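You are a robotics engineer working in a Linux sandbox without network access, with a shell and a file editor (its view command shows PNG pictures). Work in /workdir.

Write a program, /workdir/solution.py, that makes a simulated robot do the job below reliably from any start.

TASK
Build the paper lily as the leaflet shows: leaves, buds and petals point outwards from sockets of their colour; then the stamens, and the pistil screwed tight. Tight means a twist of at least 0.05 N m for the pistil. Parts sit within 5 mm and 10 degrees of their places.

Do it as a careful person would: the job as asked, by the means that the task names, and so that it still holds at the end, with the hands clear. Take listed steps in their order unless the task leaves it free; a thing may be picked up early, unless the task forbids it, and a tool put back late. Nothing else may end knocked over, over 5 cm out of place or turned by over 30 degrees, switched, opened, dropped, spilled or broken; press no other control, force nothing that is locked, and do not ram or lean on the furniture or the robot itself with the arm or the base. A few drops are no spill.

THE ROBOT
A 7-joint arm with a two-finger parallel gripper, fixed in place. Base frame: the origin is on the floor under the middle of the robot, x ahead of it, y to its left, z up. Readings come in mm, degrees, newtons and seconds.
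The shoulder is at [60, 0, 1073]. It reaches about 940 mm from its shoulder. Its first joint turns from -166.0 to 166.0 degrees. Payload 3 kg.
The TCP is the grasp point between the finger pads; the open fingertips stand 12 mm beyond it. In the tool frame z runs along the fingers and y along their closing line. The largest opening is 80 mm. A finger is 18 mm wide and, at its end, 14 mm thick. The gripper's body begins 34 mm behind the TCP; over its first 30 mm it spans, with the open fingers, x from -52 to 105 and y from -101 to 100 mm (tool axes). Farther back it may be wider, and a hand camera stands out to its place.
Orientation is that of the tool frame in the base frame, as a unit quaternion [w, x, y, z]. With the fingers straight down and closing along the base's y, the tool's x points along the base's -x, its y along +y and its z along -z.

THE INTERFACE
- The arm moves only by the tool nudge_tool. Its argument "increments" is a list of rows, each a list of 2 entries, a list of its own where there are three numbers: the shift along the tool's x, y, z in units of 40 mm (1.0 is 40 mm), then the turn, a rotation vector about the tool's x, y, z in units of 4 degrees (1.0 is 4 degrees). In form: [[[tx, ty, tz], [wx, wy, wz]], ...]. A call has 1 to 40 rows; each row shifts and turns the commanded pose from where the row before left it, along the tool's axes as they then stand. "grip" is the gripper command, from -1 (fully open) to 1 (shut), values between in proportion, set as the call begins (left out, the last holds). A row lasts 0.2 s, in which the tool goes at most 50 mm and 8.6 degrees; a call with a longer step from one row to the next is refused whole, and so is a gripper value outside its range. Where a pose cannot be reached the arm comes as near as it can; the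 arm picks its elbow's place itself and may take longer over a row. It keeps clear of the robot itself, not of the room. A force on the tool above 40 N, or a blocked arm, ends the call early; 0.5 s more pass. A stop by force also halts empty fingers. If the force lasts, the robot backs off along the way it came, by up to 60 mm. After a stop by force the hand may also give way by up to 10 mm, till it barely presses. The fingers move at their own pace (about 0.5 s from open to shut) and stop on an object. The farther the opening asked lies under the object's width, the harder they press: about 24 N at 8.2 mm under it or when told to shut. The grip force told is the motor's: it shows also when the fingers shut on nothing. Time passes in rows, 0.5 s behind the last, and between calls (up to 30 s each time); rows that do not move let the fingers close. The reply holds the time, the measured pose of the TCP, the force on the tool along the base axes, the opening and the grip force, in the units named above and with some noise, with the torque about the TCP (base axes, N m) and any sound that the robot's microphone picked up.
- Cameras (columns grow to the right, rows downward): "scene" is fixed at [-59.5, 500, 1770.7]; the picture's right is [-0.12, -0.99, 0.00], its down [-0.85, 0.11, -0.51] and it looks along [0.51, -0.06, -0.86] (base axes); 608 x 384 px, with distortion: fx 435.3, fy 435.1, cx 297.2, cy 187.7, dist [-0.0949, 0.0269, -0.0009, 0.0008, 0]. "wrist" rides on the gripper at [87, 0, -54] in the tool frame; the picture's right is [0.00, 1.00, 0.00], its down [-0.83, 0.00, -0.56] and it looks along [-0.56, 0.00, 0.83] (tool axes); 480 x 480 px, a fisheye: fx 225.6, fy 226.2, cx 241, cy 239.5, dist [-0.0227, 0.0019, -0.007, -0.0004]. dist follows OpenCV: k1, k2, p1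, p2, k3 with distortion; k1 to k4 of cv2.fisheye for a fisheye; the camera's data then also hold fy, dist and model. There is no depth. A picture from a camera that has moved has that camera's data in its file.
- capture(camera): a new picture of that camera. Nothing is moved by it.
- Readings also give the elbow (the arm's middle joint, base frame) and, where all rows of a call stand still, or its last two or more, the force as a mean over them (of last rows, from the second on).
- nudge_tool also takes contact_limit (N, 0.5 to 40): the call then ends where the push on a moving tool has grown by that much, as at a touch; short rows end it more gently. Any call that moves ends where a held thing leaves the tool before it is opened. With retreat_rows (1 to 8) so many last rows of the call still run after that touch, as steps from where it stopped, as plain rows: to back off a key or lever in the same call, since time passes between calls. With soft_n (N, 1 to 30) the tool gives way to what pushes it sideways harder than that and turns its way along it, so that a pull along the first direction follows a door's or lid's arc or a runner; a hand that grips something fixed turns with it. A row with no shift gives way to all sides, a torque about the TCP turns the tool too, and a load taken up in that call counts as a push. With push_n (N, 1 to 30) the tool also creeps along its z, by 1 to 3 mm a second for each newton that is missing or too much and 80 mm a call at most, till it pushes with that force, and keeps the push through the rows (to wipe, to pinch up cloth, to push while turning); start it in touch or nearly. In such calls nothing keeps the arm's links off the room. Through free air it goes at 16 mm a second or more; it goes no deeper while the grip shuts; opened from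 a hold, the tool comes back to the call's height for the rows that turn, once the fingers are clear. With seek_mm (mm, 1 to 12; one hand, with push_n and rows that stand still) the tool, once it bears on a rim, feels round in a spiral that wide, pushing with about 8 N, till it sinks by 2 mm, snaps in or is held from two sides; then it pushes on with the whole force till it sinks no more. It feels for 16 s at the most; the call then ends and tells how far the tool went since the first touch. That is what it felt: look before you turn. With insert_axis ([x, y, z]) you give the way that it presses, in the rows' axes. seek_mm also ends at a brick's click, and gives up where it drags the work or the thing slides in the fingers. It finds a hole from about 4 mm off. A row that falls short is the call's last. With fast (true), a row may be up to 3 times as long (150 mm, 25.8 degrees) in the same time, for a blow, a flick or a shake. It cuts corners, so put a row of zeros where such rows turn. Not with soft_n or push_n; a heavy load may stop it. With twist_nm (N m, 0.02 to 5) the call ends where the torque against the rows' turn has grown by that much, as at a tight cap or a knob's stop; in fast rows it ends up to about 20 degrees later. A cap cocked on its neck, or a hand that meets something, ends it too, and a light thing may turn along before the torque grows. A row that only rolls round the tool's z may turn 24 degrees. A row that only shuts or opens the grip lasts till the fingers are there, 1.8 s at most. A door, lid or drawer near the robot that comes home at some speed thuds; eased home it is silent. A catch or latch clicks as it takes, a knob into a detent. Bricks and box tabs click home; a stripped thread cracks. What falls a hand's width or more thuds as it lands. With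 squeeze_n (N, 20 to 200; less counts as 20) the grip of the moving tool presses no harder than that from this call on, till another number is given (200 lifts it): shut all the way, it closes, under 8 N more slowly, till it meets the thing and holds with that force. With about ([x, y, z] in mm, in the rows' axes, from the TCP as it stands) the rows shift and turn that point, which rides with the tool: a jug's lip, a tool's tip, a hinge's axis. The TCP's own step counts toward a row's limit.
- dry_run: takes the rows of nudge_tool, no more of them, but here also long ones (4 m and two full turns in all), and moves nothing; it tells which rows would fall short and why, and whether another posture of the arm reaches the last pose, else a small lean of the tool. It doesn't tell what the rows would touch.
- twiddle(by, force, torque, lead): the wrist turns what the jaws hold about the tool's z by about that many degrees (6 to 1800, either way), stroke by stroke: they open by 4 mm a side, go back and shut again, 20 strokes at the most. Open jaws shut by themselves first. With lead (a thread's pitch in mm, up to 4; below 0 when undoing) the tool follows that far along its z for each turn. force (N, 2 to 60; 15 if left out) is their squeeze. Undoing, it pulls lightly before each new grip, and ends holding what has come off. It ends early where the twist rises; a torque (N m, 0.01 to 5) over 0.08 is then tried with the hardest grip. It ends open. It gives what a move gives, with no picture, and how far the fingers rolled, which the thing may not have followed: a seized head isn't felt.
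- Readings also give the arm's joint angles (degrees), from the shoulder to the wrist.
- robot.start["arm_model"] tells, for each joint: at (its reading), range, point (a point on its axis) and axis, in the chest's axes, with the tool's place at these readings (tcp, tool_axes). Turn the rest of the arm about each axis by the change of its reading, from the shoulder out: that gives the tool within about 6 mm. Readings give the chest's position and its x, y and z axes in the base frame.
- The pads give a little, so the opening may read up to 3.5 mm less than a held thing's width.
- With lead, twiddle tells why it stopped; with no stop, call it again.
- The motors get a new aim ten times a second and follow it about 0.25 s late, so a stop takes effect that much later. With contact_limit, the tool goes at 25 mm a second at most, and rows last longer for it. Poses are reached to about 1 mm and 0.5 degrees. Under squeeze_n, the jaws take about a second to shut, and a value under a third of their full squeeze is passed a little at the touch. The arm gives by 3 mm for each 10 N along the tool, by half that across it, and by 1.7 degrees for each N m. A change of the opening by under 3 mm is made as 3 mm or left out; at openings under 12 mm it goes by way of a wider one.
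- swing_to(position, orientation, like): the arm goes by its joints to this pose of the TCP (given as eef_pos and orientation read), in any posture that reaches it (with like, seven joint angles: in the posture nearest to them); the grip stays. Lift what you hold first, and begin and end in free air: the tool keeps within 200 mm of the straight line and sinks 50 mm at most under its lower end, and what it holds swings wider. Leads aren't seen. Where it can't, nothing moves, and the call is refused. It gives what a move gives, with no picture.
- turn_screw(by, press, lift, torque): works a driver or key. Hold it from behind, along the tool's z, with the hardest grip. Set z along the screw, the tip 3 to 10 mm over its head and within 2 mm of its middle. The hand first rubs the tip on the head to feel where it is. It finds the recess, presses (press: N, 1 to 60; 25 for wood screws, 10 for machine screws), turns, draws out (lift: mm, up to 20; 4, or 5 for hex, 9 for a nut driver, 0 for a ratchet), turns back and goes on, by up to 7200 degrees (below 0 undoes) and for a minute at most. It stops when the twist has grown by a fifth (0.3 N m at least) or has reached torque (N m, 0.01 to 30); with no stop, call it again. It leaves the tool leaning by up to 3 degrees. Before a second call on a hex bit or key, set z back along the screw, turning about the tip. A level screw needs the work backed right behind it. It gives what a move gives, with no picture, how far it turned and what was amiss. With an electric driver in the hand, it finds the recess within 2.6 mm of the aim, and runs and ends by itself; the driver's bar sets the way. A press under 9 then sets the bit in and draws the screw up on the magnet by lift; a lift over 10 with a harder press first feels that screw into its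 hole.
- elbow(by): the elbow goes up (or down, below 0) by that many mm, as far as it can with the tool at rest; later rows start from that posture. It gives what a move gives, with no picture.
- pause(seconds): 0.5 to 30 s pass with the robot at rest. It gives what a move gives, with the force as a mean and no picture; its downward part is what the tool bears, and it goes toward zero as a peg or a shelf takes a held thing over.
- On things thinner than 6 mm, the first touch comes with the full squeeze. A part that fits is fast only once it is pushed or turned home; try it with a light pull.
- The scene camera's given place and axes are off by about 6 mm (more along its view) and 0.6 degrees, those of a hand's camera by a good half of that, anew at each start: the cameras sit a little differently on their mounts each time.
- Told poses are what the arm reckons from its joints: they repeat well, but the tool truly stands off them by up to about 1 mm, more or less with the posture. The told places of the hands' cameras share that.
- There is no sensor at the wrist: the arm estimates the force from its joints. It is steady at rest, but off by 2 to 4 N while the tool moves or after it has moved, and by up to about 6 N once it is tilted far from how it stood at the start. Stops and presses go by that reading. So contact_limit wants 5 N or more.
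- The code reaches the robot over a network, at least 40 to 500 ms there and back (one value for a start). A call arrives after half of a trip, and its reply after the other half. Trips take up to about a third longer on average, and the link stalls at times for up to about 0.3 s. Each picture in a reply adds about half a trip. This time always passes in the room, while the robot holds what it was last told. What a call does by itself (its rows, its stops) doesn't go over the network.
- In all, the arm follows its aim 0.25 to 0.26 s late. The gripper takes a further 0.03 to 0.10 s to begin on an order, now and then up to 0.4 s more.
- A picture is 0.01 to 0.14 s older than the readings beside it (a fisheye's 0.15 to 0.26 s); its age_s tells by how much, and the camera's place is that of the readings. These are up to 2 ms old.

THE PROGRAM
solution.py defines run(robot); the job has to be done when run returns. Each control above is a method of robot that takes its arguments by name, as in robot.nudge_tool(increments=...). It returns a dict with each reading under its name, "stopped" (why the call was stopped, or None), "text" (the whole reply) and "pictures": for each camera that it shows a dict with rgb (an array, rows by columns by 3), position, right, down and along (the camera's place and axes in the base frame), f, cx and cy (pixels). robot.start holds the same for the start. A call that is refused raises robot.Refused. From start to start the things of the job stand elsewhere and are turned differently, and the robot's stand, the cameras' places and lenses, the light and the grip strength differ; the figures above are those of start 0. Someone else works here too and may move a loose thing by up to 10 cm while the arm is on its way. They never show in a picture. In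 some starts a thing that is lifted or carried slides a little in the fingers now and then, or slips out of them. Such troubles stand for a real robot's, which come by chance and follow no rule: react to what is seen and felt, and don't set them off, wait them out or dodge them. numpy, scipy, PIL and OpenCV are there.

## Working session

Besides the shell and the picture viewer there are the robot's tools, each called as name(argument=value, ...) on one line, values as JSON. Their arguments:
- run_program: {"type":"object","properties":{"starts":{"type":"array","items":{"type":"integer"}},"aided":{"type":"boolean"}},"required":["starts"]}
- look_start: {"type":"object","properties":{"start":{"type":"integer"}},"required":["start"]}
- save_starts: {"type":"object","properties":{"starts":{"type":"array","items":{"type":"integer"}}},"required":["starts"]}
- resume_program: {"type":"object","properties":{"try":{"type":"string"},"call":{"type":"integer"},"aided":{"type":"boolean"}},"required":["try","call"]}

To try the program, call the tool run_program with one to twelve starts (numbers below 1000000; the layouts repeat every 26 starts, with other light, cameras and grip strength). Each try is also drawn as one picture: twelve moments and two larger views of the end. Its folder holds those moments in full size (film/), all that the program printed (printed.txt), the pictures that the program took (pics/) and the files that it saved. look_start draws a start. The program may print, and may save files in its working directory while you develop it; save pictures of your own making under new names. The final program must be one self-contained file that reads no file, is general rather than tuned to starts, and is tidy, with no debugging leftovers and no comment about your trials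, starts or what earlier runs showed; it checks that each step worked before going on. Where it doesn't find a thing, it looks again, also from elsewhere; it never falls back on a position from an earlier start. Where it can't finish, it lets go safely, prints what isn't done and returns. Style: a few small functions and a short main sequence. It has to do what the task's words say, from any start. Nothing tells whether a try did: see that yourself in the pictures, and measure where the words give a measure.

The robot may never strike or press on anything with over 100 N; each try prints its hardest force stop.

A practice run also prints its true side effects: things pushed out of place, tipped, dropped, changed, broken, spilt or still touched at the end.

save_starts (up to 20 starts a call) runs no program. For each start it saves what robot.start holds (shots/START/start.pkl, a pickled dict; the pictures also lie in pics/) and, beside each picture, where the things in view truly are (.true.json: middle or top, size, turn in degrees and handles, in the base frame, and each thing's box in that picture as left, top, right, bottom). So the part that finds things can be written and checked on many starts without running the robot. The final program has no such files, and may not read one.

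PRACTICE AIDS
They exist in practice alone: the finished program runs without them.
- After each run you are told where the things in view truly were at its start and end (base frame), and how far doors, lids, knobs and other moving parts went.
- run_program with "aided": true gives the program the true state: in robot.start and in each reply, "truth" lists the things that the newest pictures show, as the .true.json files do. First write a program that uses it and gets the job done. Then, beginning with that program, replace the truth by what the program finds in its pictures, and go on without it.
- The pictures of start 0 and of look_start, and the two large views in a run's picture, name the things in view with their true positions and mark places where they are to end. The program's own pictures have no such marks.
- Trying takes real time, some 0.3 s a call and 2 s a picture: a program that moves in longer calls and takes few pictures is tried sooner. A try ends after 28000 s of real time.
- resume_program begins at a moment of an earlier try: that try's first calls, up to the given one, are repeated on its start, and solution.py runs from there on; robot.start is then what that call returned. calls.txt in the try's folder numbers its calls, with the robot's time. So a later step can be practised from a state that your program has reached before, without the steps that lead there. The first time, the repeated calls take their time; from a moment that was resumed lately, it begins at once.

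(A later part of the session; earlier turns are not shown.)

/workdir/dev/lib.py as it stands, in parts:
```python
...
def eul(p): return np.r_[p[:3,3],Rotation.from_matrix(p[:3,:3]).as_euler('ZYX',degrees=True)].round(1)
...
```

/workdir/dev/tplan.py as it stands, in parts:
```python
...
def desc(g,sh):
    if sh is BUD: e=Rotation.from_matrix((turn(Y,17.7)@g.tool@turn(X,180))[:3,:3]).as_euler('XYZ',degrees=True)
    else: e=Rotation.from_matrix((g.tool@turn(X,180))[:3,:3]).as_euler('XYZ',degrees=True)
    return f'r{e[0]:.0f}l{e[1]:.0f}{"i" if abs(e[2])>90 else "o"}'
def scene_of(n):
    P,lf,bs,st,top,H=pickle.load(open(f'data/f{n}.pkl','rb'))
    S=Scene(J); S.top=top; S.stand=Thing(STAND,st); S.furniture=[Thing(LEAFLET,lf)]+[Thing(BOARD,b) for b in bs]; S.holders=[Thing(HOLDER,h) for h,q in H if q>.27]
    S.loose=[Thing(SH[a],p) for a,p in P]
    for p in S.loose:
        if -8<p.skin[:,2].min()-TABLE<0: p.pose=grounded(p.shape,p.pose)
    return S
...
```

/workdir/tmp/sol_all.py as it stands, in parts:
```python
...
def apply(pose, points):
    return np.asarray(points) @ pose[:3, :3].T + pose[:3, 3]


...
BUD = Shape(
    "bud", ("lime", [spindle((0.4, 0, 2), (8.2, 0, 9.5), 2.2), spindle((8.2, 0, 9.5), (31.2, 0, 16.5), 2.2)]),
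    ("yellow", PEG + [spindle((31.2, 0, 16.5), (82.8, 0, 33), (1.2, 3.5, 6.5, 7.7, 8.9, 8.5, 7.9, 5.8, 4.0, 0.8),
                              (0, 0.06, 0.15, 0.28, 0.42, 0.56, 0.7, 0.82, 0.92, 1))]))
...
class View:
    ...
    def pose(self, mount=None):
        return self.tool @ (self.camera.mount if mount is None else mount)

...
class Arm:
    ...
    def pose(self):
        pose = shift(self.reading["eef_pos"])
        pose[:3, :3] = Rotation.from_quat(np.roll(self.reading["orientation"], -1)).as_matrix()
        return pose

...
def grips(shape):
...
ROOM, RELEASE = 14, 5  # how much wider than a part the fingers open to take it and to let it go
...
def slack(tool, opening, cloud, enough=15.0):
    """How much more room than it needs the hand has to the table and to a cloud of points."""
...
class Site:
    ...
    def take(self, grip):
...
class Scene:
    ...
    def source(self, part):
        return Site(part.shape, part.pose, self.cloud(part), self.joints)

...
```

```bash
cd /workdir && cat > tmp/t8.py <<'E'
from tplan import *
ims=[]
for n in (1,2,4,5,12,3,0):
    S=scene_of(n)
    for p in S.loose:
        if p.shape is BUD:
            src=S.source(p)
            rows=[]
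            for g in grips(BUD):
                t=p.pose@g.tool
                if t[2,2]<-.5: rows.append((slack(t,g.width+ROOM,src.all,3),slack(t,g.width+ROOM,np.zeros((1,3)),3),slack(t,g.width+ROOM,src.others,3),src.take(g),desc(g,BUD)))
            rows.sort(key=lambda r:-r[0])
            print(n,eul(p.pose),'head',apply(p.pose,(52.5,0,23.3)),[(round(a,1),round(b,1),round(c,1),round(d,1),e) for a,b,c,d,e in rows[:2]])
E
./py tmp/t8.py | sed 's/np.float64//g'
```

```text
1 [566.2 102.6 754.3 -92.7  -2.9 108.7] head [541.64  50.94 749.52] [((-1.5), (-1.5), (-1.5), inf, 'r-100l0i'), ((-1.5), (-1.5), (-1.5), inf, 'r-100l0o')]
1 [601.8 -48.5 745.2  31.2  -4.4  81.6] head [658.24 -41.18 752.6 ] [(3, 3, 3, (0.0), 'r-80l0i'), (3, 3, 3, (0.0), 'r-90l15i')]
2 [ 749.5 -172.2  744.8  124.9   -7.3   89.8] head [ 738.85 -116.14  751.56] [(3, 3, 3, (0.0), 'r-90l0i'), (3, 3, 3, (0.0), 'r-90l15i')]
2 [ 561.8 -117.8  731.7   48.4    9.     6.1] head [600.5  -77.92 746.31] [((-1.6), (-1.6), (-1.6), inf, 'r-10l15i'), ((-1.6), (-1.6), (-1.6), inf, 'r-10l15o')]
4 [570.7  52.5 745.1 -46.6  -8.3  94.3] head [589.78  -1.42 750.9 ] [((-0.3), (1.3), (-0.3), inf, 'r-90l15i'), ((-0.3), (1.3), (-0.3), inf, 'r-90l15o')]
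4 [664.7 275.9 749.3 -81.2   4.9  62.1] head [652.52 220.12 755.72] [(3, 3, 3, inf, 'r-70l-15i'), (3, 3, 3, (0.1), 'r-70l15i')]
5 [849.1 -59.3 745.5  90.2  -9.9 100.3] head [871.84  -6.77 750.41] [((2.7), (2.7), (2.7), inf, 'r-100l15i'), ((2.7), (2.7), (2.7), inf, 'r-100l15o')]
5 [494.6 112.7 750.6 -86.5   9.7  56.1] head [478.63  57.63 754.5 ] [((-3.7), (-3.7), (-3.7), inf, 'r-30l0i'), ((-3.7), (-3.7), (-3.7), inf, 'r-30l0o')]
12 [557.6  -9.4 752.  -32.9  -3.7  95.9] head [589.1  -57.39 753.06] [((-0.8), (2.8), (-0.8), inf, 'r-90l15i'), ((-0.8), (2.8), (-0.8), inf, 'r-90l15o')]
12 [461.5  -4.3 735.2 107.5   2.7  11.4] head [449.76  48.08 755.6 ] [(3, 3, 3, (0.1), 'r-20l0i'), (3, 3, 3, (0.0), 'r-20l15i')]
3 [721.9 134.  754.4 152.9   2.6  94.2] head [685.9  178.53 750.34] [((2.0), (2.0), (2.0), (0.5), 'r-90l-15i'), ((2.0), (2.0), (2.0), (0.5), 'r-90l-15o')]
3 [784.1 -97.1 753.7 -72.6  11.3  72.5] head [ 778.69 -154.15  750.34] [((1.5), (1.5), (1.5), inf, 'r-70l45i'), ((0.9), (1.9), (0.9), (2.2), 'r-70l30i')]
0 [609.6 451.7 745.8  40.9  -1.4  78. ] head [664.11 468.75 751.91] [(3, 3, 3, inf, 'r-80l15i'), (3, 3, 3, inf, 'r-80l30i')]
0 [934.3 -15.6 744.9 176.9  -7.8  91.2] head [883.52  10.47 751.53] [(3, 3, 3, inf, 'r-90l15i'), (3, 3, 3, inf, 'r-90l15o')]
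```

```bash
cd /workdir && ls runs/020_start9 runs/021_start9; head -c 1200 runs/020_start9/calls.txt; echo; grep -i -n "sound\|heard\|crack\|thud\|click" runs/0*/calls.txt | head; cat runs/020_start9/printed.txt
```

```text
runs/020_start9:
calls.txt
dump.pkl
film
film.png
log.txt
pics
printed.txt
solution.py

runs/021_start9:
calls.txt
dump.pkl
film
film.png
log.txt
pics
printed.txt
solution.py
1 8.7 s nudge_tool
2 10.7 s nudge_tool
3 11.6 s nudge_tool
4 12.6 s nudge_tool
5 12.8 s capture
6 15.6 s nudge_tool
7 16.6 s nudge_tool
8 16.9 s capture
9 20.0 s nudge_tool
10 21.0 s nudge_tool
11 21.3 s capture
12 24.6 s nudge_tool
13 25.5 s nudge_tool
14 25.8 s capture
15 29.3 s nudge_tool
16 30.3 s nudge_tool
17 30.6 s capture
18 33.5 s nudge_tool
19 34.4 s nudge_tool
20 34.7 s capture
21 39.0 s nudge_tool
22 40.0 s nudge_tool
23 40.2 s capture
24 44.3 s nudge_tool
25 45.3 s nudge_tool
26 49.6 s swing_to
27 50.6 s nudge_tool
28 50.9 s capture
29 54.4 s nudge_tool
30 56.1 s nudge_tool
31 56.4 s capture
32 59.1 s nudge_tool
33 60.0 s nudge_tool
34 60.3 s capture
35 79.4 s nudge_tool
36 81.3 s nudge_tool
37 82.3 s nudge_tool
38 82.6 s capture
39 86.1 s nudge_tool
40 87.1 s nudge_tool
41 87.4 s capture
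42 88.5 s nudge_tool
43 91.7 s nudge_tool
44 92.6 s nudge_tool
45 92.9 s capture
46 96.5 s nudge_tool
47 97.5 s nudge_tool
48 98.4 s nudge_tool
49 98.7 s capture
50 107.0 s nudge_tool
51 108.6 s nudge_tool
52 109.5 s nudge_tool
53 109.8 s capture
54 111.5 s nudge_tool
55 112.5 s nudge_tool
56 112.8 s capture
57 114.8 s nudge_tool
58 123.5 s nudge_tool
59 128.9 s nudge_tool
60 130.1 s 
mounted 4 calls 1619 cpu 217 troubles 12 ['c154 no free way for the hand', 'c337 the leaf does not go in', 'c440 the leaf does not go in', 'c945 the leaf does not go in']
```

```bash
cd /workdir && grep -n "bud" -i runs/020_start9/log.txt | head -5; awk '/=== bud/{f=1} f' runs/020_start9/log.txt | grep -v see_held | cut -c1-170 | head -90
```

```text
617:c1200  bring === bud 697.4 323.2 744.7 67.0 5.4 64.8 r714 cpu194
618:c1208      f387 inspect bud v 223 224 q 0.86 d 0.2 -1.0 -0.1 8.8 9.6 1.6
624:c1209  bring === bud 697.6 322.2 744.5 69.3 0.8 77.0 r714 cpu194
625:c1217      f388 inspect bud v 225 226 q 0.87 d 0.3 0.1 0.8 0.5 0.8 0.1
628:c1223      f389 pick bud v 227 q 0.87 d 0.5 0.5 0.1 0.8 0.2 0.1
c1200  bring === bud 697.4 323.2 744.7 67.0 5.4 64.8 r714 cpu194
c1208      f387 inspect bud v 223 224 q 0.86 d 0.2 -1.0 -0.1 8.8 9.6 1.6
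c1208    inspect -> 697.6 322.2 744.5 69.3 0.8 77.0 low -1.5
c1208    first_move -> none
c1208    drag 
c1208      TROUBLE no drag
c1208  recover 
c1209  bring === bud 697.6 322.2 744.5 69.3 0.8 77.0 r714 cpu194
c1217      f388 inspect bud v 225 226 q 0.87 d 0.3 0.1 0.8 0.5 0.8 0.1
c1217    inspect -> 697.9 322.3 745.3 69.4 0.6 77.9 low -0.5
c1217    first_move -> 11.0 r-80l0o stand(607.6 464.4 848.9 -144.5 0.0 -0.0) gap 0.0
c1223      f389 pick bud v 227 q 0.87 d 0.5 0.5 0.1 0.8 0.2 0.1
c1223      f390 pick bud v 225 226 227 q 0.87 d 0.1 0.0 -0.0 0.1 0.1 0.0
c1227      nudge_tool {'squeeze_n': 20} op 16.8 F 2.3 -0.6 -0.1 
c1231    pick -> held-plan -0.5 -0.8 -0.3 1.8 -0.4 0.6
c1231    insert stand(607.6 464.4 848.9 -144.5 0.0 -0.0) gap 0.0
c1236      f395 aim_at stand v 229 q 0.74 d 0.1 1.1 -0.0 -0.0 0.0 -0.4
c1241      f398 aim_at stand v 229 230 q 0.64 d 0.3 1.0 -0.0 -0.0 0.0 -0.3
c1243      nudge_tool {'contact_limit': 6} op 16.7 F -0.9 -4.0 3.6 stopped in row 5: the force on the tool changed by as much as was asked; the commanded pos
c1248      nudge_tool {'contact_limit': 6} op 16.8 F 0.6 -1.1 2.5 stopped in row 5: the force on the tool changed by as much as was asked; the commanded pos
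c1253      nudge_tool {'contact_limit': 6} op 16.8 F 0.3 -0.8 3.1 stopped in row 6: the force on the tool changed by as much as was asked; the commanded pos
c1260      nudge_tool {'contact_limit': 6} op 16.7 F 2.2 -1.7 1.9 stopped in row 6: the force on the tool changed by as much as was asked; the commanded pos
c1267    insert -> off -0.2 -0.6 2.7 1.3 -0.5 -0.4
c1269  bring === bud 607.8 465.6 848.8 -144.9 0.0 -0.0 r718 cpu197
c1277      f409 inspect bud v 236 237 q 0.83 d -0.4 -1.1 1.1 3.4 -2.9 -0.2
c1277    inspect -> 607.3 464.4 849.9 -145.1 4.3 -1.2 low 95.8
c1277    first_move -> 3.1 r-0l0o stand(581.0 496.6 775.9 155.5 -0.0 -0.0) gap 0.0
c1282      f410 pick bud v 238 q 0.75 d -0.6 -0.2 0.0 0.7 1.3 -0.4
c1282      f411 pick bud v 236 237 238 q 0.81 d -0.1 0.1 -0.2 1.2 1.1 -0.4
c1287      nudge_tool {'squeeze_n': 20} op 14.8 F 3.5 -0.9 -0.1 
c1291    pick -> held-plan 0.3 -1.5 1.8 0.4 1.8 1.1
c1291    insert stand(581.0 496.6 775.9 155.5 -0.0 -0.0) gap 0.0
c1296      f416 aim_at stand v 240 q 0.56 d 1.0 -0.3 0.1 0.0 0.0 -0.3
c1301      f419 aim_at stand v 240 241 q 0.61 d 1.1 -0.6 0.1 -0.0 0.0 -0.7
c1312    insert -> off -2.3 0.4 0.7 -2.0 1.3 0.5
c1319      f424 seated bud v 244 245 q 0.17 d -0.4 1.3 -4.1 0.9 0.3 2.7
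c1319    seated -> False
c1319  bring === bud 581.9 497.9 771.9 157.5 -0.6 -0.7 r721 cpu198
c1326      f425 inspect bud v 246 247 q 0.35 d -3.0 -0.4 1.7 2.1 -22.8 -4.5
c1326    inspect -> 562.8 503.7 773.6 158.3 43.5 7.6 low -1.3
c1326    first_move -> 10.8 r-10l0i stand(643.8 467.9 848.8 -24.5 0.0 0.0) gap 0.0
c1331      f426 pick bud v 248 q 0.74 d 0.4 0.7 -1.3 6.7 -1.9 3.3
c1331      f427 pick bud v 246 247 248 q 0.76 d 0.2 0.8 -0.7 6.7 -2.6 3.3
c1335      nudge_tool {'squeeze_n': 20} op 14.5 F 2.3 -0.2 -1.0 
c1339    pick -> held-plan -2.7 1.4 6.4 1.8 -3.7 1.3
c1339    insert stand(643.8 467.9 848.8 -24.5 0.0 0.0) gap 0.0
c1344      f432 aim_at stand v 250 q 0.71 d 0.2 -0.3 -0.1 0.0 0.0 0.0
c1347      f435 aim_at stand v 250 251 q 0.67 d 0.1 -0.3 -0.2 0.0 0.0 0.0
c1354      nudge_tool {'contact_limit': 6} op 14.5 F 3.2 0.1 -1.4 stopped in row 7: the force on the tool changed by as much as was asked; the commanded pos
c1367      nudge_tool {'contact_limit': 6} op 14.6 F 6.7 -1.4 -0.5 stopped in row 9: the force on the tool changed by as much as was asked; the commanded pos
c1374      nudge_tool {'contact_limit': 6} op 14.6 F 5.8 -0.2 -0.3 stopped in row 10: the force on the tool changed by as much as was asked; the commanded po
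c1419      TROUBLE the bud does not go in
c1419  recover 
c1420    lay table(361.6 325.8 753.7 0.0 27.0 0.0)
c1425      nudge_tool {'contact_limit': 6} op 14.3 F 1.2 0.3 1.2 stopped in row 9: the force on the tool changed by as much as was asked; the commanded pos
c1427  bring === bud 361.6 325.8 753.7 0.0 27.0 0.0 r443 cpu207
c1434      f460 inspect bud v 264 265 q 0.62 d -12.1 -15.1 -7.4 19.5 -5.0 9.8
c1434    inspect -> 348.9 312.7 744.7 31.5 -3.3 87.2 low -0.0
c1434    first_move -> 11.5 r-90l0o stand(607.6 464.4 848.9 -144.5 0.0 -0.0) gap 0.0
c1439      f461 pick bud v 266 q 0.85 d 1.4 -0.0 0.2 -1.1 -1.2 0.1
c1439      f462 pick bud v 264 265 266 q 0.84 d 0.2 -0.2 -0.4 -1.3 -0.5 0.0
c1444      nudge_tool {'squeeze_n': 20} op 16.7 F 1.7 -1.1 0.5 
c1448    pick -> held-plan -5.9 0.3 -2.1 6.7 1.7 -0.4
c1448    insert stand(607.6 464.4 848.9 -144.5 0.0 -0.0) gap 0.0
c1452      f467 aim_at stand v 268 q 0.65 d -0.8 1.5 0.1 -0.0 0.0 -0.4
c1455      f470 aim_at stand v 268 269 q 0.57 d -0.8 1.2 0.1 -0.0 0.0 -0.5
c1461    insert -> off 0.8 0.1 -0.3 0.4 0.6 0.1
c1463  bring === bud 606.6 465.8 848.9 -145.1 0.0 -0.0 r718 cpu210
c1471      f473 inspect bud v 271 272 q 0.64 d 0.2 -1.2 2.3 5.5 -4.0 0.2
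c1471    inspect -> 606.8 464.5 851.6 -145.0 6.8 -2.1 low 97.3
c1471    first_move -> 3.0 r-0l0o stand(581.0 496.6 775.9 155.5 -0.0 -0.0) gap 0.0
c1476      f474 pick bud v 273 q 0.67 d 0.9 0.4 -3.0 -2.2 1.3 0.5
c1476      f475 pick bud v 271 272 273 q 0.61 d 0.4 0.1 -2.2 -2.1 1.4 0.2
c1480      nudge_tool {'squeeze_n': 20} op 14.1 F 2.8 -0.1 0.6 
c1484    pick -> held-plan 0.6 0.5 0.7 -0.0 1.1 -0.4
c1484    insert stand(581.0 496.6 775.9 155.5 -0.0 -0.0) gap 0.0
c1489      f480 aim_at stand v 275 q 0.49 d 0.5 0.3 -0.1 -0.0 0.0 -0.0
c1494      f483 aim_at stand v 275 276 q 0.57 d -0.1 0.7 0.1 0.0 0.0 -0.1
c1500    insert -> off 1.1 -0.0 0.2 -0.1 -1.6 -0.0
c1507      f486 seated bud v 278 279 q 0.70 d 1.6 -0.5 -2.5 0.1 -7.2 -0.8
c1507    seated -> True
c1507  bring === bud 635.3 92.5 755.6 -148.6 -0.5 102.8 r582 cpu211
c1514      f487 inspect bud v 280 281 q 0.80 d 0.3 -1.2 -1.1 7.8 0.8 0.2
c1514    inspect -> 635.6 91.3 754.6 -148.6 2.9 95.7 low 0.5
c1514    first_move -> none
c1514    drag 
c1514      TROUBLE no drag
c1514  recover 
c1515  bring === bud 635.6 91.3 754.6 -148.6 2.9 95.7 r582 cpu212
c1522      f488 inspect bud v 282 283 q 0.83 d 0.1 -0.0 0.3 -1.1 -0.3 -0.1
```

```bash
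cd /workdir && cat > solution.py <<'E'
def run(robot):
    print({k: v for k, v in robot.start.items() if k not in ("pictures", "arm_model", "truth")}.get("text"))
E
sed -n '1285,1292p' runs/020_start9/calls.txt; awk '/^c1514/{f=1} f' runs/020_start9/log.txt | grep -v see_held | cut -c1-150 | sed -n '8,60p'
```

```text
1285 2088.8 s nudge_tool
1286 2090.6 s nudge_tool
1287 2092.0 s nudge_tool
1288 2093.7 s nudge_tool
1289 2094.9 s nudge_tool
1290 2095.9 s nudge_tool
1291 2096.2 s capture
1292 2097.4 s nudge_tool
c1522      f488 inspect bud v 282 283 q 0.83 d 0.1 -0.0 0.3 -1.1 -0.3 -0.1
c1522    inspect -> 635.7 91.3 754.9 -148.6 2.6 96.8 low 0.7
c1522    first_move -> 13.0 r-100l-15o stand(607.6 464.4 848.9 -144.5 0.0 -0.0) gap 0.0
c1527      f489 pick bud v 284 q 0.90 d -0.6 -0.7 -0.6 -3.1 1.6 -0.3
c1527      f490 pick bud v 282 283 284 q 0.81 d 0.1 -0.2 -0.4 1.9 0.7 0.1
c1531      nudge_tool {'squeeze_n': 20} op 16.5 F 1.8 -0.2 -0.6 
c1535    pick -> held-plan -0.2 -0.0 -0.1 2.5 -0.0 0.8
c1535    TROUBLE there is no place for the bud
c1535  recover 
c1536    lay table(365.2 342.9 754.0 0.0 2.2 97.3)
c1541      nudge_tool {'contact_limit': 6} op 0.0 F 1.2 -1.5 2.3 stopped in row 7: the held thing left the tool; the commanded pose is now the measure
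c1543  bring === bud 365.2 342.9 754.0 0.0 2.2 97.3 r459 cpu214
c1550      f495 inspect bud v 287 288 q 0.91 d -6.3 1.4 -9.5 -15.8 -3.5 -2.5
c1550    inspect -> 358.9 344.3 744.6 -2.6 -1.7 81.6 low -0.5
c1550    first_move -> 11.4 r-80l0o stand(607.6 464.4 848.9 -144.5 0.0 -0.0) gap 0.0
c1555      f496 pick bud v 289 q 0.92 d 0.8 -0.9 0.5 0.7 -0.9 0.4
c1555      f497 pick bud v 287 288 289 q 0.90 d -0.0 -0.3 -0.1 -0.2 0.1 0.2
c1560      nudge_tool {'squeeze_n': 20} op 16.7 F 3.1 -1.4 -0.1 
c1564    pick -> held-plan -1.3 -0.3 -0.5 1.1 -0.3 0.2
c1564    insert stand(607.6 464.4 848.9 -144.5 0.0 -0.0) gap 0.0
c1568      f502 aim_at stand v 291 q 0.73 d -0.5 2.0 0.0 -0.0 0.0 -0.0
c1572      f505 aim_at stand v 291 292 q 0.62 d -0.5 2.1 -0.1 -0.0 0.0 -0.1
c1577    insert -> off 0.2 -0.1 0.4 0.4 -0.5 0.1
c1579  bring === bud 607.0 466.5 848.7 -144.6 0.0 -0.0 r718 cpu216
c1587      f508 inspect bud v 294 295 q 0.80 d -0.6 -1.3 1.7 3.9 -2.4 -0.3
c1587    inspect -> 606.5 465.3 850.4 -144.9 4.2 -1.8 low 96.2
c1587    first_move -> 3.1 r-0l0o stand(629.2 428.9 775.8 -84.5 0.0 -0.0) gap 0.0
c1592      f509 pick bud v 296 q 0.69 d -1.0 -0.7 0.0 -0.3 0.9 -0.0
c1592      f510 pick bud v 294 295 296 q 0.76 d -0.2 -0.1 -0.3 -0.2 0.1 0.1
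c1595      nudge_tool {'squeeze_n': 20} op 15.6 F 3.0 -0.7 0.2 
c1599    pick -> held-plan -0.7 0.5 0.7 1.7 0.8 -0.8
c1599    insert stand(629.2 428.9 775.8 -84.5 0.0 -0.0) gap 0.0
c1604      f515 aim_at stand v 298 q 0.55 d -0.9 1.4 -0.1 0.0 -0.0 0.0
c1607      f518 aim_at stand v 298 299 q 0.58 d -1.3 2.2 -0.2 0.0 0.0 0.3
c1611    insert -> off -0.6 1.3 1.1 2.4 -1.2 0.7
c1618      f521 seated bud v 301 302 q 0.76 d -0.3 0.9 -0.4 5.8 2.8 -0.8
c1618    seated -> True
```

resume_program(try="020_start9", call=1340)

```text
start 9: the program ran to its end; ended at 2173 s after 0 calls; force stops 0; side effects: lily bud is still touched; picture: runs/022_start9/film.png
truly, at the start (base frame, mm): flower stand middle [625.0, 477.0, 809.0], turned 125.0 degrees; paper leaf middle [448.0, 355.0, 745.0], turned -99.0 degrees; paper leaf middle [371.0, 302.0, 745.0], turned 132.0 degrees; paper leaf middle [625.0, 287.0, 745.0], turned -68.0 degrees; paper bud middle [597.0, 80.0, 751.0], turned -149.0 degrees; paper bud middle [722.0, 355.0, 747.0], turned 70.0 degrees; pink petal middle [471.0, 777.0, 745.0], turned -95.0 degrees; pink petal middle [397.0, 609.0, 767.0], turned 45.0 degrees; pink petal middle [299.0, 423.0, 749.0], turned 61.0 degrees; red petal middle [819.0, 207.0, 751.0], turned -114.0 degrees; red petal middle [921.0, -18.0, 746.0], turned 91.0 degrees; red petal middle [814.0, -69.0, 746.0], turned -36.0 degrees; stamen ring middle [683.0, -1.0, 766.0], turned 47.0 degrees; pistil middle [700.0, 85.0, 783.0], turned -135.0 degrees
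truly, at the end (base frame, mm): flower stand middle [625.0, 477.0, 809.0], turned 125.0 degrees; paper leaf middle [716.0, 435.0, 780.0], turned -25.0 degrees; paper leaf middle [152.0, 616.0, 745.0], turned 103.0 degrees; paper leaf middle [543.0, 419.0, 780.0], turned -145.0 degrees; paper bud middle [597.0, 80.0, 751.0], turned -149.0 degrees; paper bud middle [531.0, 519.0, 946.0], turned 153.0 degrees; pink petal middle [471.0, 777.0, 745.0], turned -95.0 degrees; pink petal middle [395.0, 608.0, 767.0], turned 46.0 degrees; pink petal middle [299.0, 421.0, 749.0], turned 60.0 degrees; red petal middle [819.0, 207.0, 751.0], turned -114.0 degrees; red petal middle [921.0, -18.0, 746.0], turned 91.0 degrees; red petal middle [814.0, -69.0, 746.0], turned -36.0 degrees; stamen ring middle [683.0, -1.0, 766.0], turned 47.0 degrees; pistil middle [700.0, 85.0, 783.0], turned -135.0 degrees; peg board middle [317.0, 528.0, 750.0], turned -44.0 degrees; leaflet middle [752.0, 637.0, 873.0], turned -42.0 degrees
clock: 2172.7
eef_pos: [510.6, 526.9, 950.8]
orientation: [-0.05, 0.953, -0.182, 0.237]
contact_force: [2.0, -0.2, -0.6]
ft_torque: [-0.01, 0.28, 0.02]
opening: 14.5
gripper_force: 22.5
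joint angles: [61.9, 26.5, -10.8, 106.1, -31.3, 33.9, -81.4]
elbow: [174.0, 181.1, 1320.0]
joints allow a turn about the tool's z of: [250.0, -140.0]
chest position: [-0.0, 0.1, 1073.0]
chest axes: [[1.0, 0.0, 0.0], [0.0, 1.0, 0.0], [0.0, 0.0, 1.0]]
```

resume_program(try="020_start9", call=1535)

```text
start 9: the program ran to its end; ended at 2467 s after 0 calls; force stops 0; side effects: lily bud broken; picture: runs/023_start9/film.png
truly, at the start (base frame, mm): flower stand middle [625.0, 477.0, 809.0], turned 125.0 degrees; paper leaf middle [448.0, 355.0, 745.0], turned -99.0 degrees; paper leaf middle [371.0, 302.0, 745.0], turned 132.0 degrees; paper leaf middle [625.0, 287.0, 745.0], turned -68.0 degrees; paper bud middle [597.0, 80.0, 751.0], turned -149.0 degrees; paper bud middle [722.0, 355.0, 747.0], turned 70.0 degrees; pink petal middle [471.0, 777.0, 745.0], turned -95.0 degrees; pink petal middle [397.0, 609.0, 767.0], turned 45.0 degrees; pink petal middle [299.0, 423.0, 749.0], turned 61.0 degrees; red petal middle [819.0, 207.0, 751.0], turned -114.0 degrees; red petal middle [921.0, -18.0, 746.0], turned 91.0 degrees; red petal middle [814.0, -69.0, 746.0], turned -36.0 degrees; stamen ring middle [683.0, -1.0, 766.0], turned 47.0 degrees; pistil middle [700.0, 85.0, 783.0], turned -135.0 degrees
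truly, at the end (base frame, mm): flower stand middle [631.0, 473.0, 809.0], turned 124.0 degrees; paper leaf middle [722.0, 430.0, 780.0], turned -26.0 degrees; paper leaf middle [152.0, 616.0, 745.0], turned 103.0 degrees; paper leaf middle [548.0, 416.0, 780.0], turned -146.0 degrees; paper bud middle [597.0, 80.0, 751.0], turned -149.0 degrees; paper bud middle [382.0, 324.0, 748.0], turned 30.0 degrees; pink petal middle [471.0, 777.0, 745.0], turned -95.0 degrees; pink petal middle [395.0, 608.0, 767.0], turned 46.0 degrees; pink petal middle [299.0, 421.0, 749.0], turned 60.0 degrees; red petal middle [819.0, 207.0, 751.0], turned -114.0 degrees; red petal middle [921.0, -18.0, 746.0], turned 91.0 degrees; red petal middle [814.0, -69.0, 746.0], turned -36.0 degrees; stamen ring middle [683.0, -1.0, 766.0], turned 47.0 degrees; pistil middle [700.0, 85.0, 783.0], turned -135.0 degrees; peg board middle [742.0, 106.0, 750.0], turned -45.0 degrees
taken
```

resume_program(try="020_start9", call=1426)

```text
start 9: the program ran to its end; ended at 2299 s after 0 calls; force stops 0; side effects: lily bud broken; lily bud is still touched; picture: runs/024_start9/film.png
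truly, at the start (base frame, mm): flower stand middle [625.0, 477.0, 809.0], turned 125.0 degrees; paper leaf middle [448.0, 355.0, 745.0], turned -99.0 degrees; paper leaf middle [371.0, 302.0, 745.0], turned 132.0 degrees; paper leaf middle [625.0, 287.0, 745.0], turned -68.0 degrees; paper bud middle [597.0, 80.0, 751.0], turned -149.0 degrees; paper bud middle [722.0, 355.0, 747.0], turned 70.0 degrees; pink petal middle [471.0, 777.0, 745.0], turned -95.0 degrees; pink petal middle [397.0, 609.0, 767.0], turned 45.0 degrees; pink petal middle [299.0, 423.0, 749.0], turned 61.0 degrees; red petal middle [819.0, 207.0, 751.0], turned -114.0 degrees; red petal middle [921.0, -18.0, 746.0], turned 91.0 degrees; red petal middle [814.0, -69.0, 746.0], turned -36.0 degrees; stamen ring middle [683.0, -1.0, 766.0], turned 47.0 degrees; pistil middle [700.0, 85.0, 783.0], turned -135.0 degrees
truly, at the end (base frame, mm): flower stand middle [624.0, 478.0, 809.0], turned 126.0 degrees; paper leaf middle [716.0, 436.0, 780.0], turned -24.0 degrees; paper leaf middle [542.0, 419.0, 780.0], turned -144.0 degrees; paper bud middle [597.0, 80.0, 751.0], turned -149.0 degrees; paper bud middle [388.0, 329.0, 745.0], turned 18.0 degrees; pink petal middle [471.0, 777.0, 745.0], turned -95.0 degrees; pink petal middle [395.0, 608.0, 767.0], turned 46.0 degrees; pink petal middle [299.0, 421.0, 749.0], turned 60.0 degrees; red petal middle [819.0, 207.0, 751.0], turned -114.0 degrees; red petal middle [921.0, -18.0, 746.0], turned 91.0 degrees; red petal middle [814.0, -69.0, 746.0], turned -36.0 degrees; stamen ring middle [683.0, -1.0, 766.0], turned 47.0 degrees; pistil middle [700.0, 85.0, 783.0], turned -135.0 degrees; peg board middle [317.0, 528.0, 750.0], turned -44.0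 degrees; peg board middle [742.0, 106.0, 750.0], turned -45.0 degrees
clock: 2299.3
eef_pos: [409.5, 328.5, 761.6]
orientation: [0.03, -0.03, 0.998, 0.036]
contact_force: [2.0, -0.6, 1.2]
mean force: [1.83, -0.38, 1.09]
ft_torque: [-0.03, 0.34, 0.06]
opening: 19.2
gripper_force: 0.0
joint angles: [56.4, 27.2, -8.2, 140.5, 29.1, 8.2, 17.1]
elbow: [189.9, 174.0, 1316.9]
joints allow a turn about the tool's z of: [130.0, -300.0]
chest position: [-0.0, 0.1, 1073.0]
chest axes: [[1.0, 0.0, 0.0], [0.0, 1.0, 0.0], [0.0, 0.0, 1.0]]
```

```bash
cd /workdir && awk '/^c1339/{f=1} /^c1427/{f=0} f' runs/020_start9/log.txt | cut -c1-130; S=300 P=60 C=5 ./py dev/show.py 020_start9 v248 v249 v251 v252 v253 v254 v255 v256 v258 v263
```

```text
c1339      f428 see_held bud v 249 q 0.50 d -0.1 1.0 0.8 0.6 -0.9 0.9
c1339      f429 see_held bud v 249 q 0.68 d -2.4 1.4 5.8 1.8 -3.7 1.2
c1339    pick -> held-plan -2.7 1.4 6.4 1.8 -3.7 1.3
c1339    insert stand(643.8 467.9 848.8 -24.5 0.0 0.0) gap 0.0
c1344      f430 see_held bud v 250 q 0.63 d -0.1 0.1 0.4 -1.3 -0.3 -0.1
c1344      f431 see_held bud v 250 q 0.69 d -1.4 0.3 2.9 -3.3 -1.8 -0.4
c1344      f432 aim_at stand v 250 q 0.71 d 0.2 -0.3 -0.1 0.0 0.0 0.0
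c1347      f433 see_held bud v 251 q 0.57 d 0.2 0.1 -0.4 -0.3 0.2 -0.0
c1347      f434 see_held bud v 251 q 0.57 d 1.6 -0.1 -3.0 1.9 1.8 0.2
c1347      f435 aim_at stand v 250 251 q 0.67 d 0.1 -0.3 -0.2 0.0 0.0 0.0
c1351      f436 see_held bud v 252 q 0.43 d 0.5 -0.6 0.3 0.1 1.3 -0.7
c1351      f437 see_held bud v 252 q 0.53 d -3.7 -0.7 1.1 -1.0 2.3 -1.1
c1354      nudge_tool {'contact_limit': 6} op 14.5 F 3.2 0.1 -1.4 stopped in row 7: the force on the tool changed by as much as wa
c1356      f438 see_held bud v 253 q 0.57 d -1.1 -0.0 -0.9 -0.4 1.5 0.1
c1356      f439 see_held bud v 253 q 0.55 d -1.7 0.0 -1.2 -1.7 1.9 -0.0
c1362      f440 see_held bud v 254 q 0.35 d 0.1 -0.2 -0.4 -1.1 1.9 -0.1
c1362      f441 see_held bud v 254 q 0.59 d -0.9 -0.7 -8.7 -2.0 8.0 -0.8
c1367      nudge_tool {'contact_limit': 6} op 14.6 F 6.7 -1.4 -0.5 stopped in row 9: the force on the tool changed by as much as w
c1369      f442 see_held bud v 255 q 0.37 d 0.1 -0.3 -0.2 1.2 1.4 -0.6
c1369      f443 see_held bud v 255 q 0.67 d 0.4 -0.7 -8.2 4.6 7.0 -0.6
c1374      nudge_tool {'contact_limit': 6} op 14.6 F 5.8 -0.2 -0.3 stopped in row 10: the force on the tool changed by as much as 
c1376      f444 see_held bud v 256 q 0.11 d -0.2 0.5 0.0 -0.4 1.1 -0.2
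c1376      f445 see_held bud v 256 q 0.14 d -0.6 -4.5 -0.5 2.8 1.5 -4.9
c1383      f446 see_held bud v 257 q 0.16 d -0.6 0.1 -0.2 -0.0 0.3 0.2
c1383      f447 see_held bud v 257 q 0.29 d 0.0 3.0 -2.7 5.4 1.9 1.3
c1390      f448 see_held bud v 258 q 0.21 d -0.1 0.4 -0.5 3.6 0.5 -0.8
c1390      f449 see_held bud v 258 q 0.24 d 0.1 2.9 -3.1 16.3 3.0 -1.9
c1397      f450 see_held bud v 259 q 0.14 d -0.0 -0.5 -0.3 1.0 -1.7 0.8
c1397      f451 see_held bud v 259 q 0.19 d 2.3 -0.7 0.4 0.3 -3.9 -0.9
c1404      f452 see_held bud v 260 q 0.10 d 0.1 0.3 0.1 -1.0 1.7 -1.0
c1404      f453 see_held bud v 260 q 0.15 d -4.0 -0.3 -0.7 -5.7 -1.1 6.2
c1411      f454 see_held bud v 261 q 0.13 d 0.7 -0.3 0.4 -0.0 -2.5 0.5
c1411      f455 see_held bud v 261 q 0.29 d -0.2 -2.4 1.5 5.8 -3.7 -1.4
c1418      f456 see_held bud v 262 q 0.19 d -0.4 -1.0 -0.3 -1.3 -0.8 1.6
c1418      f457 see_held bud v 262 q 0.18 d 3.6 0.2 4.0 11.6 -1.2 -3.1
c1419      TROUBLE the bud does not go in
c1419  recover 
c1420    lay table(361.6 325.8 753.7 0.0 27.0 0.0)
c1424      f458 see_held bud v 263 q 0.14 d -0.0 0.1 -0.2 -0.4 -0.9 0.8
c1424      f459 see_held bud v 263 q 0.17 d -2.0 3.8 0.7 -14.5 -4.6 8.4
c1425      nudge_tool {'contact_limit': 6} op 14.3 F 1.2 0.3 1.2 stopped in row 9: the force on the tool changed by as much as was
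```

View /workdir/tmp/a.png

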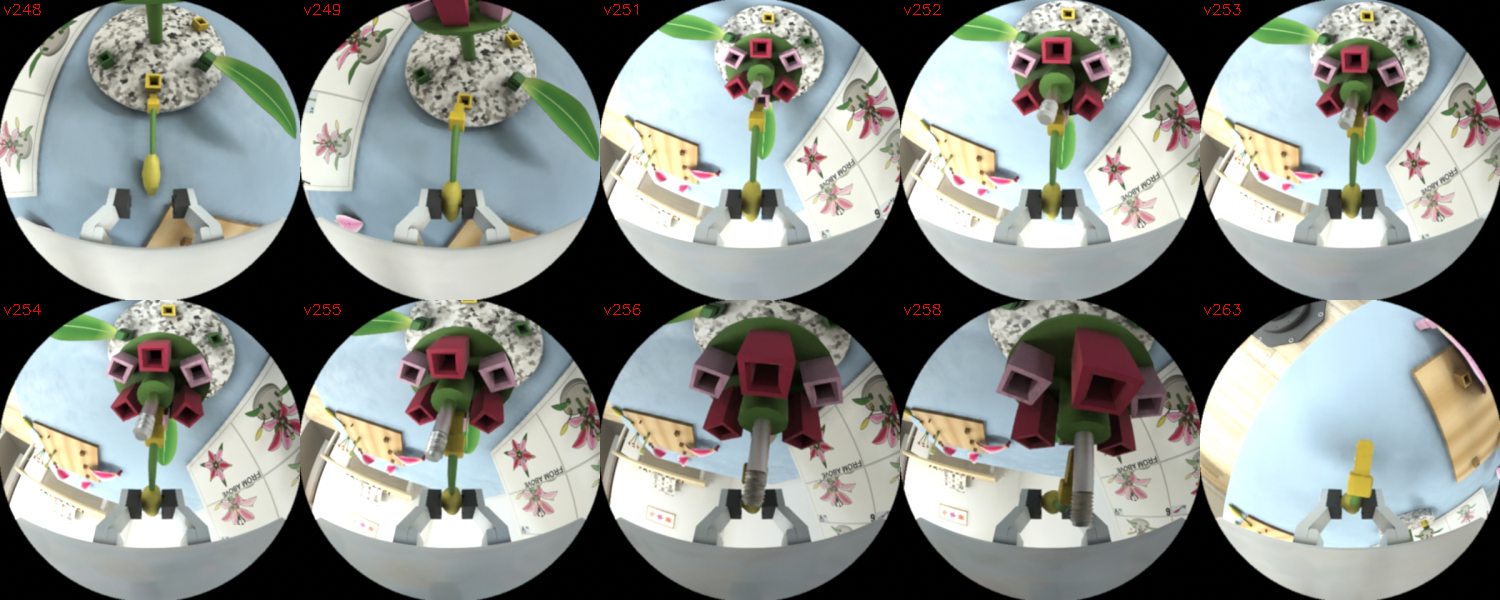

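resume_program(try="020_start9", call=1377)

```text
start 9: the program ran to its end; ended at 2228 s after 0 calls; force stops 0; side effects: lily bud broken; lily bud is still touched; picture: runs/025_start9/film.png
truly, at the start (base frame, mm): flower stand middle [625.0, 477.0, 809.0], turned 125.0 degrees; paper leaf middle [448.0, 355.0, 745.0], turned -99.0 degrees; paper leaf middle [371.0, 302.0, 745.0], turned 132.0 degrees; paper leaf middle [625.0, 287.0, 745.0], turned -68.0 degrees; paper bud middle [597.0, 80.0, 751.0], turned -149.0 degrees; paper bud middle [722.0, 355.0, 747.0], turned 70.0 degrees; pink petal middle [471.0, 777.0, 745.0], turned -95.0 degrees; pink petal middle [397.0, 609.0, 767.0], turned 45.0 degrees; pink petal middle [299.0, 423.0, 749.0], turned 61.0 degrees; red petal middle [819.0, 207.0, 751.0], turned -114.0 degrees; red petal middle [921.0, -18.0, 746.0], turned 91.0 degrees; red petal middle [814.0, -69.0, 746.0], turned -36.0 degrees; stamen ring middle [683.0, -1.0, 766.0], turned 47.0 degrees; pistil middle [700.0, 85.0, 783.0], turned -135.0 degrees
truly, at the end (base frame, mm): flower stand middle [625.0, 477.0, 809.0], turned 125.0 degrees; paper leaf middle [716.0, 435.0, 780.0], turned -25.0 degrees; paper leaf middle [152.0, 616.0, 745.0], turned 103.0 degrees; paper leaf middle [543.0, 419.0, 780.0], turned -145.0 degrees; paper bud middle [597.0, 80.0, 751.0], turned -149.0 degrees; paper bud middle [667.0, 456.0, 882.0], turned -25.0 degrees; pink petal middle [471.0, 777.0, 745.0], turned -95.0 degrees; pink petal middle [395.0, 608.0, 767.0], turned 46.0 degrees; pink petal middle [299.0, 421.0, 749.0], turned 60.0 degrees; red petal middle [819.0, 207.0, 751.0], turned -114.0 degrees;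 red petal middle [921.0, -18.0, 746.0], turned 91.0 degrees; red petal middle [814.0, -69.0, 746.0], turned -36.0 degrees; stamen ring middle [683.0, -1.0, 766.0], turned 47.0 degrees; pistil middle [700.0, 85.0, 783.0], turned -135.0 degrees; leaflet middle [752.0, 637.0, 873.0], turned -42.0 degrees; peg board middle [742.0, 106.0, 750.0], turned -45.0 degrees
clock: 2228.0
eef_pos: [679.9, 450.2, 898.5]
orientation: [0.263, 0.207, 0.933, -0.132]
contact_force: [2.4, -0.5, -2.2]
ft_torque: [0.18, 0.13, -0.16]
opening: 14.3
gripper_force: 22.5
joint angles: [70.3, 57.5, -41.5, 75.2, -0.1, 51.8, 70.9]
elbow: [213.0, 264.1, 1191.0]
joints allow a turn about the tool's z of: [60.0, -300.0]
chest position: [-0.0, 0.1, 1073.0]
chest axes: [[1.0, 0.0, 0.0], [0.0, 1.0, 0.0], [0.0, 0.0, 1.0]]
```

resume_program(try="020_start9", call=1362)

```text
start 9: the program ran to its end; ended at 2208 s after 0 calls; force stops 0; side effects: lily bud is still touched; picture: runs/026_start9/film.png
truly, at the start (base frame, mm): flower stand middle [625.0, 477.0, 809.0], turned 125.0 degrees; paper leaf middle [448.0, 355.0, 745.0], turned -99.0 degrees; paper leaf middle [371.0, 302.0, 745.0], turned 132.0 degrees; paper leaf middle [625.0, 287.0, 745.0], turned -68.0 degrees; paper bud middle [597.0, 80.0, 751.0], turned -149.0 degrees; paper bud middle [722.0, 355.0, 747.0], turned 70.0 degrees; pink petal middle [471.0, 777.0, 745.0], turned -95.0 degrees; pink petal middle [397.0, 609.0, 767.0], turned 45.0 degrees; pink petal middle [299.0, 423.0, 749.0], turned 61.0 degrees; red petal middle [819.0, 207.0, 751.0], turned -114.0 degrees; red petal middle [921.0, -18.0, 746.0], turned 91.0 degrees; red petal middle [814.0, -69.0, 746.0], turned -36.0 degrees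; stamen ring middle [683.0, -1.0, 766.0], turned 47.0 degrees; pistil middle [700.0, 85.0, 783.0], turned -135.0 degrees
truly, at the end (base frame, mm): flower stand middle [625.0, 477.0, 809.0], turned 125.0 degrees; paper leaf middle [716.0, 435.0, 780.0], turned -25.0 degrees; paper leaf middle [152.0, 616.0, 745.0], turned 103.0 degrees; paper leaf middle [543.0, 419.0, 780.0], turned -145.0 degrees; paper bud middle [597.0, 80.0, 751.0], turned -149.0 degrees; paper bud middle [672.0, 456.0, 868.0], turned -27.0 degrees; pink petal middle [471.0, 777.0, 745.0], turned -95.0 degrees; pink petal middle [395.0, 608.0, 767.0], turned 46.0 degrees; pink petal middle [299.0, 421.0, 749.0], turned 60.0 degrees; red petal middle [819.0, 207.0, 751.0], turned -114.0 degrees; red petal middle [921.0, -18.0, 746.0], turned 91.0 degrees; red petal middle [814.0, -69.0, 746.0], turned -36.0 degrees; stamen ring middle [683.0, -1.0, 766.0], turned 47.0 degrees; pistil middle [700.0, 85.0, 783.0], turned -135.0 degrees; leaflet middle [752.0, 637.0, 873.0], turned -42.0 degrees; peg board middle [742.0, 106.0, 750.0], turned -45.0 degrees
taken
```

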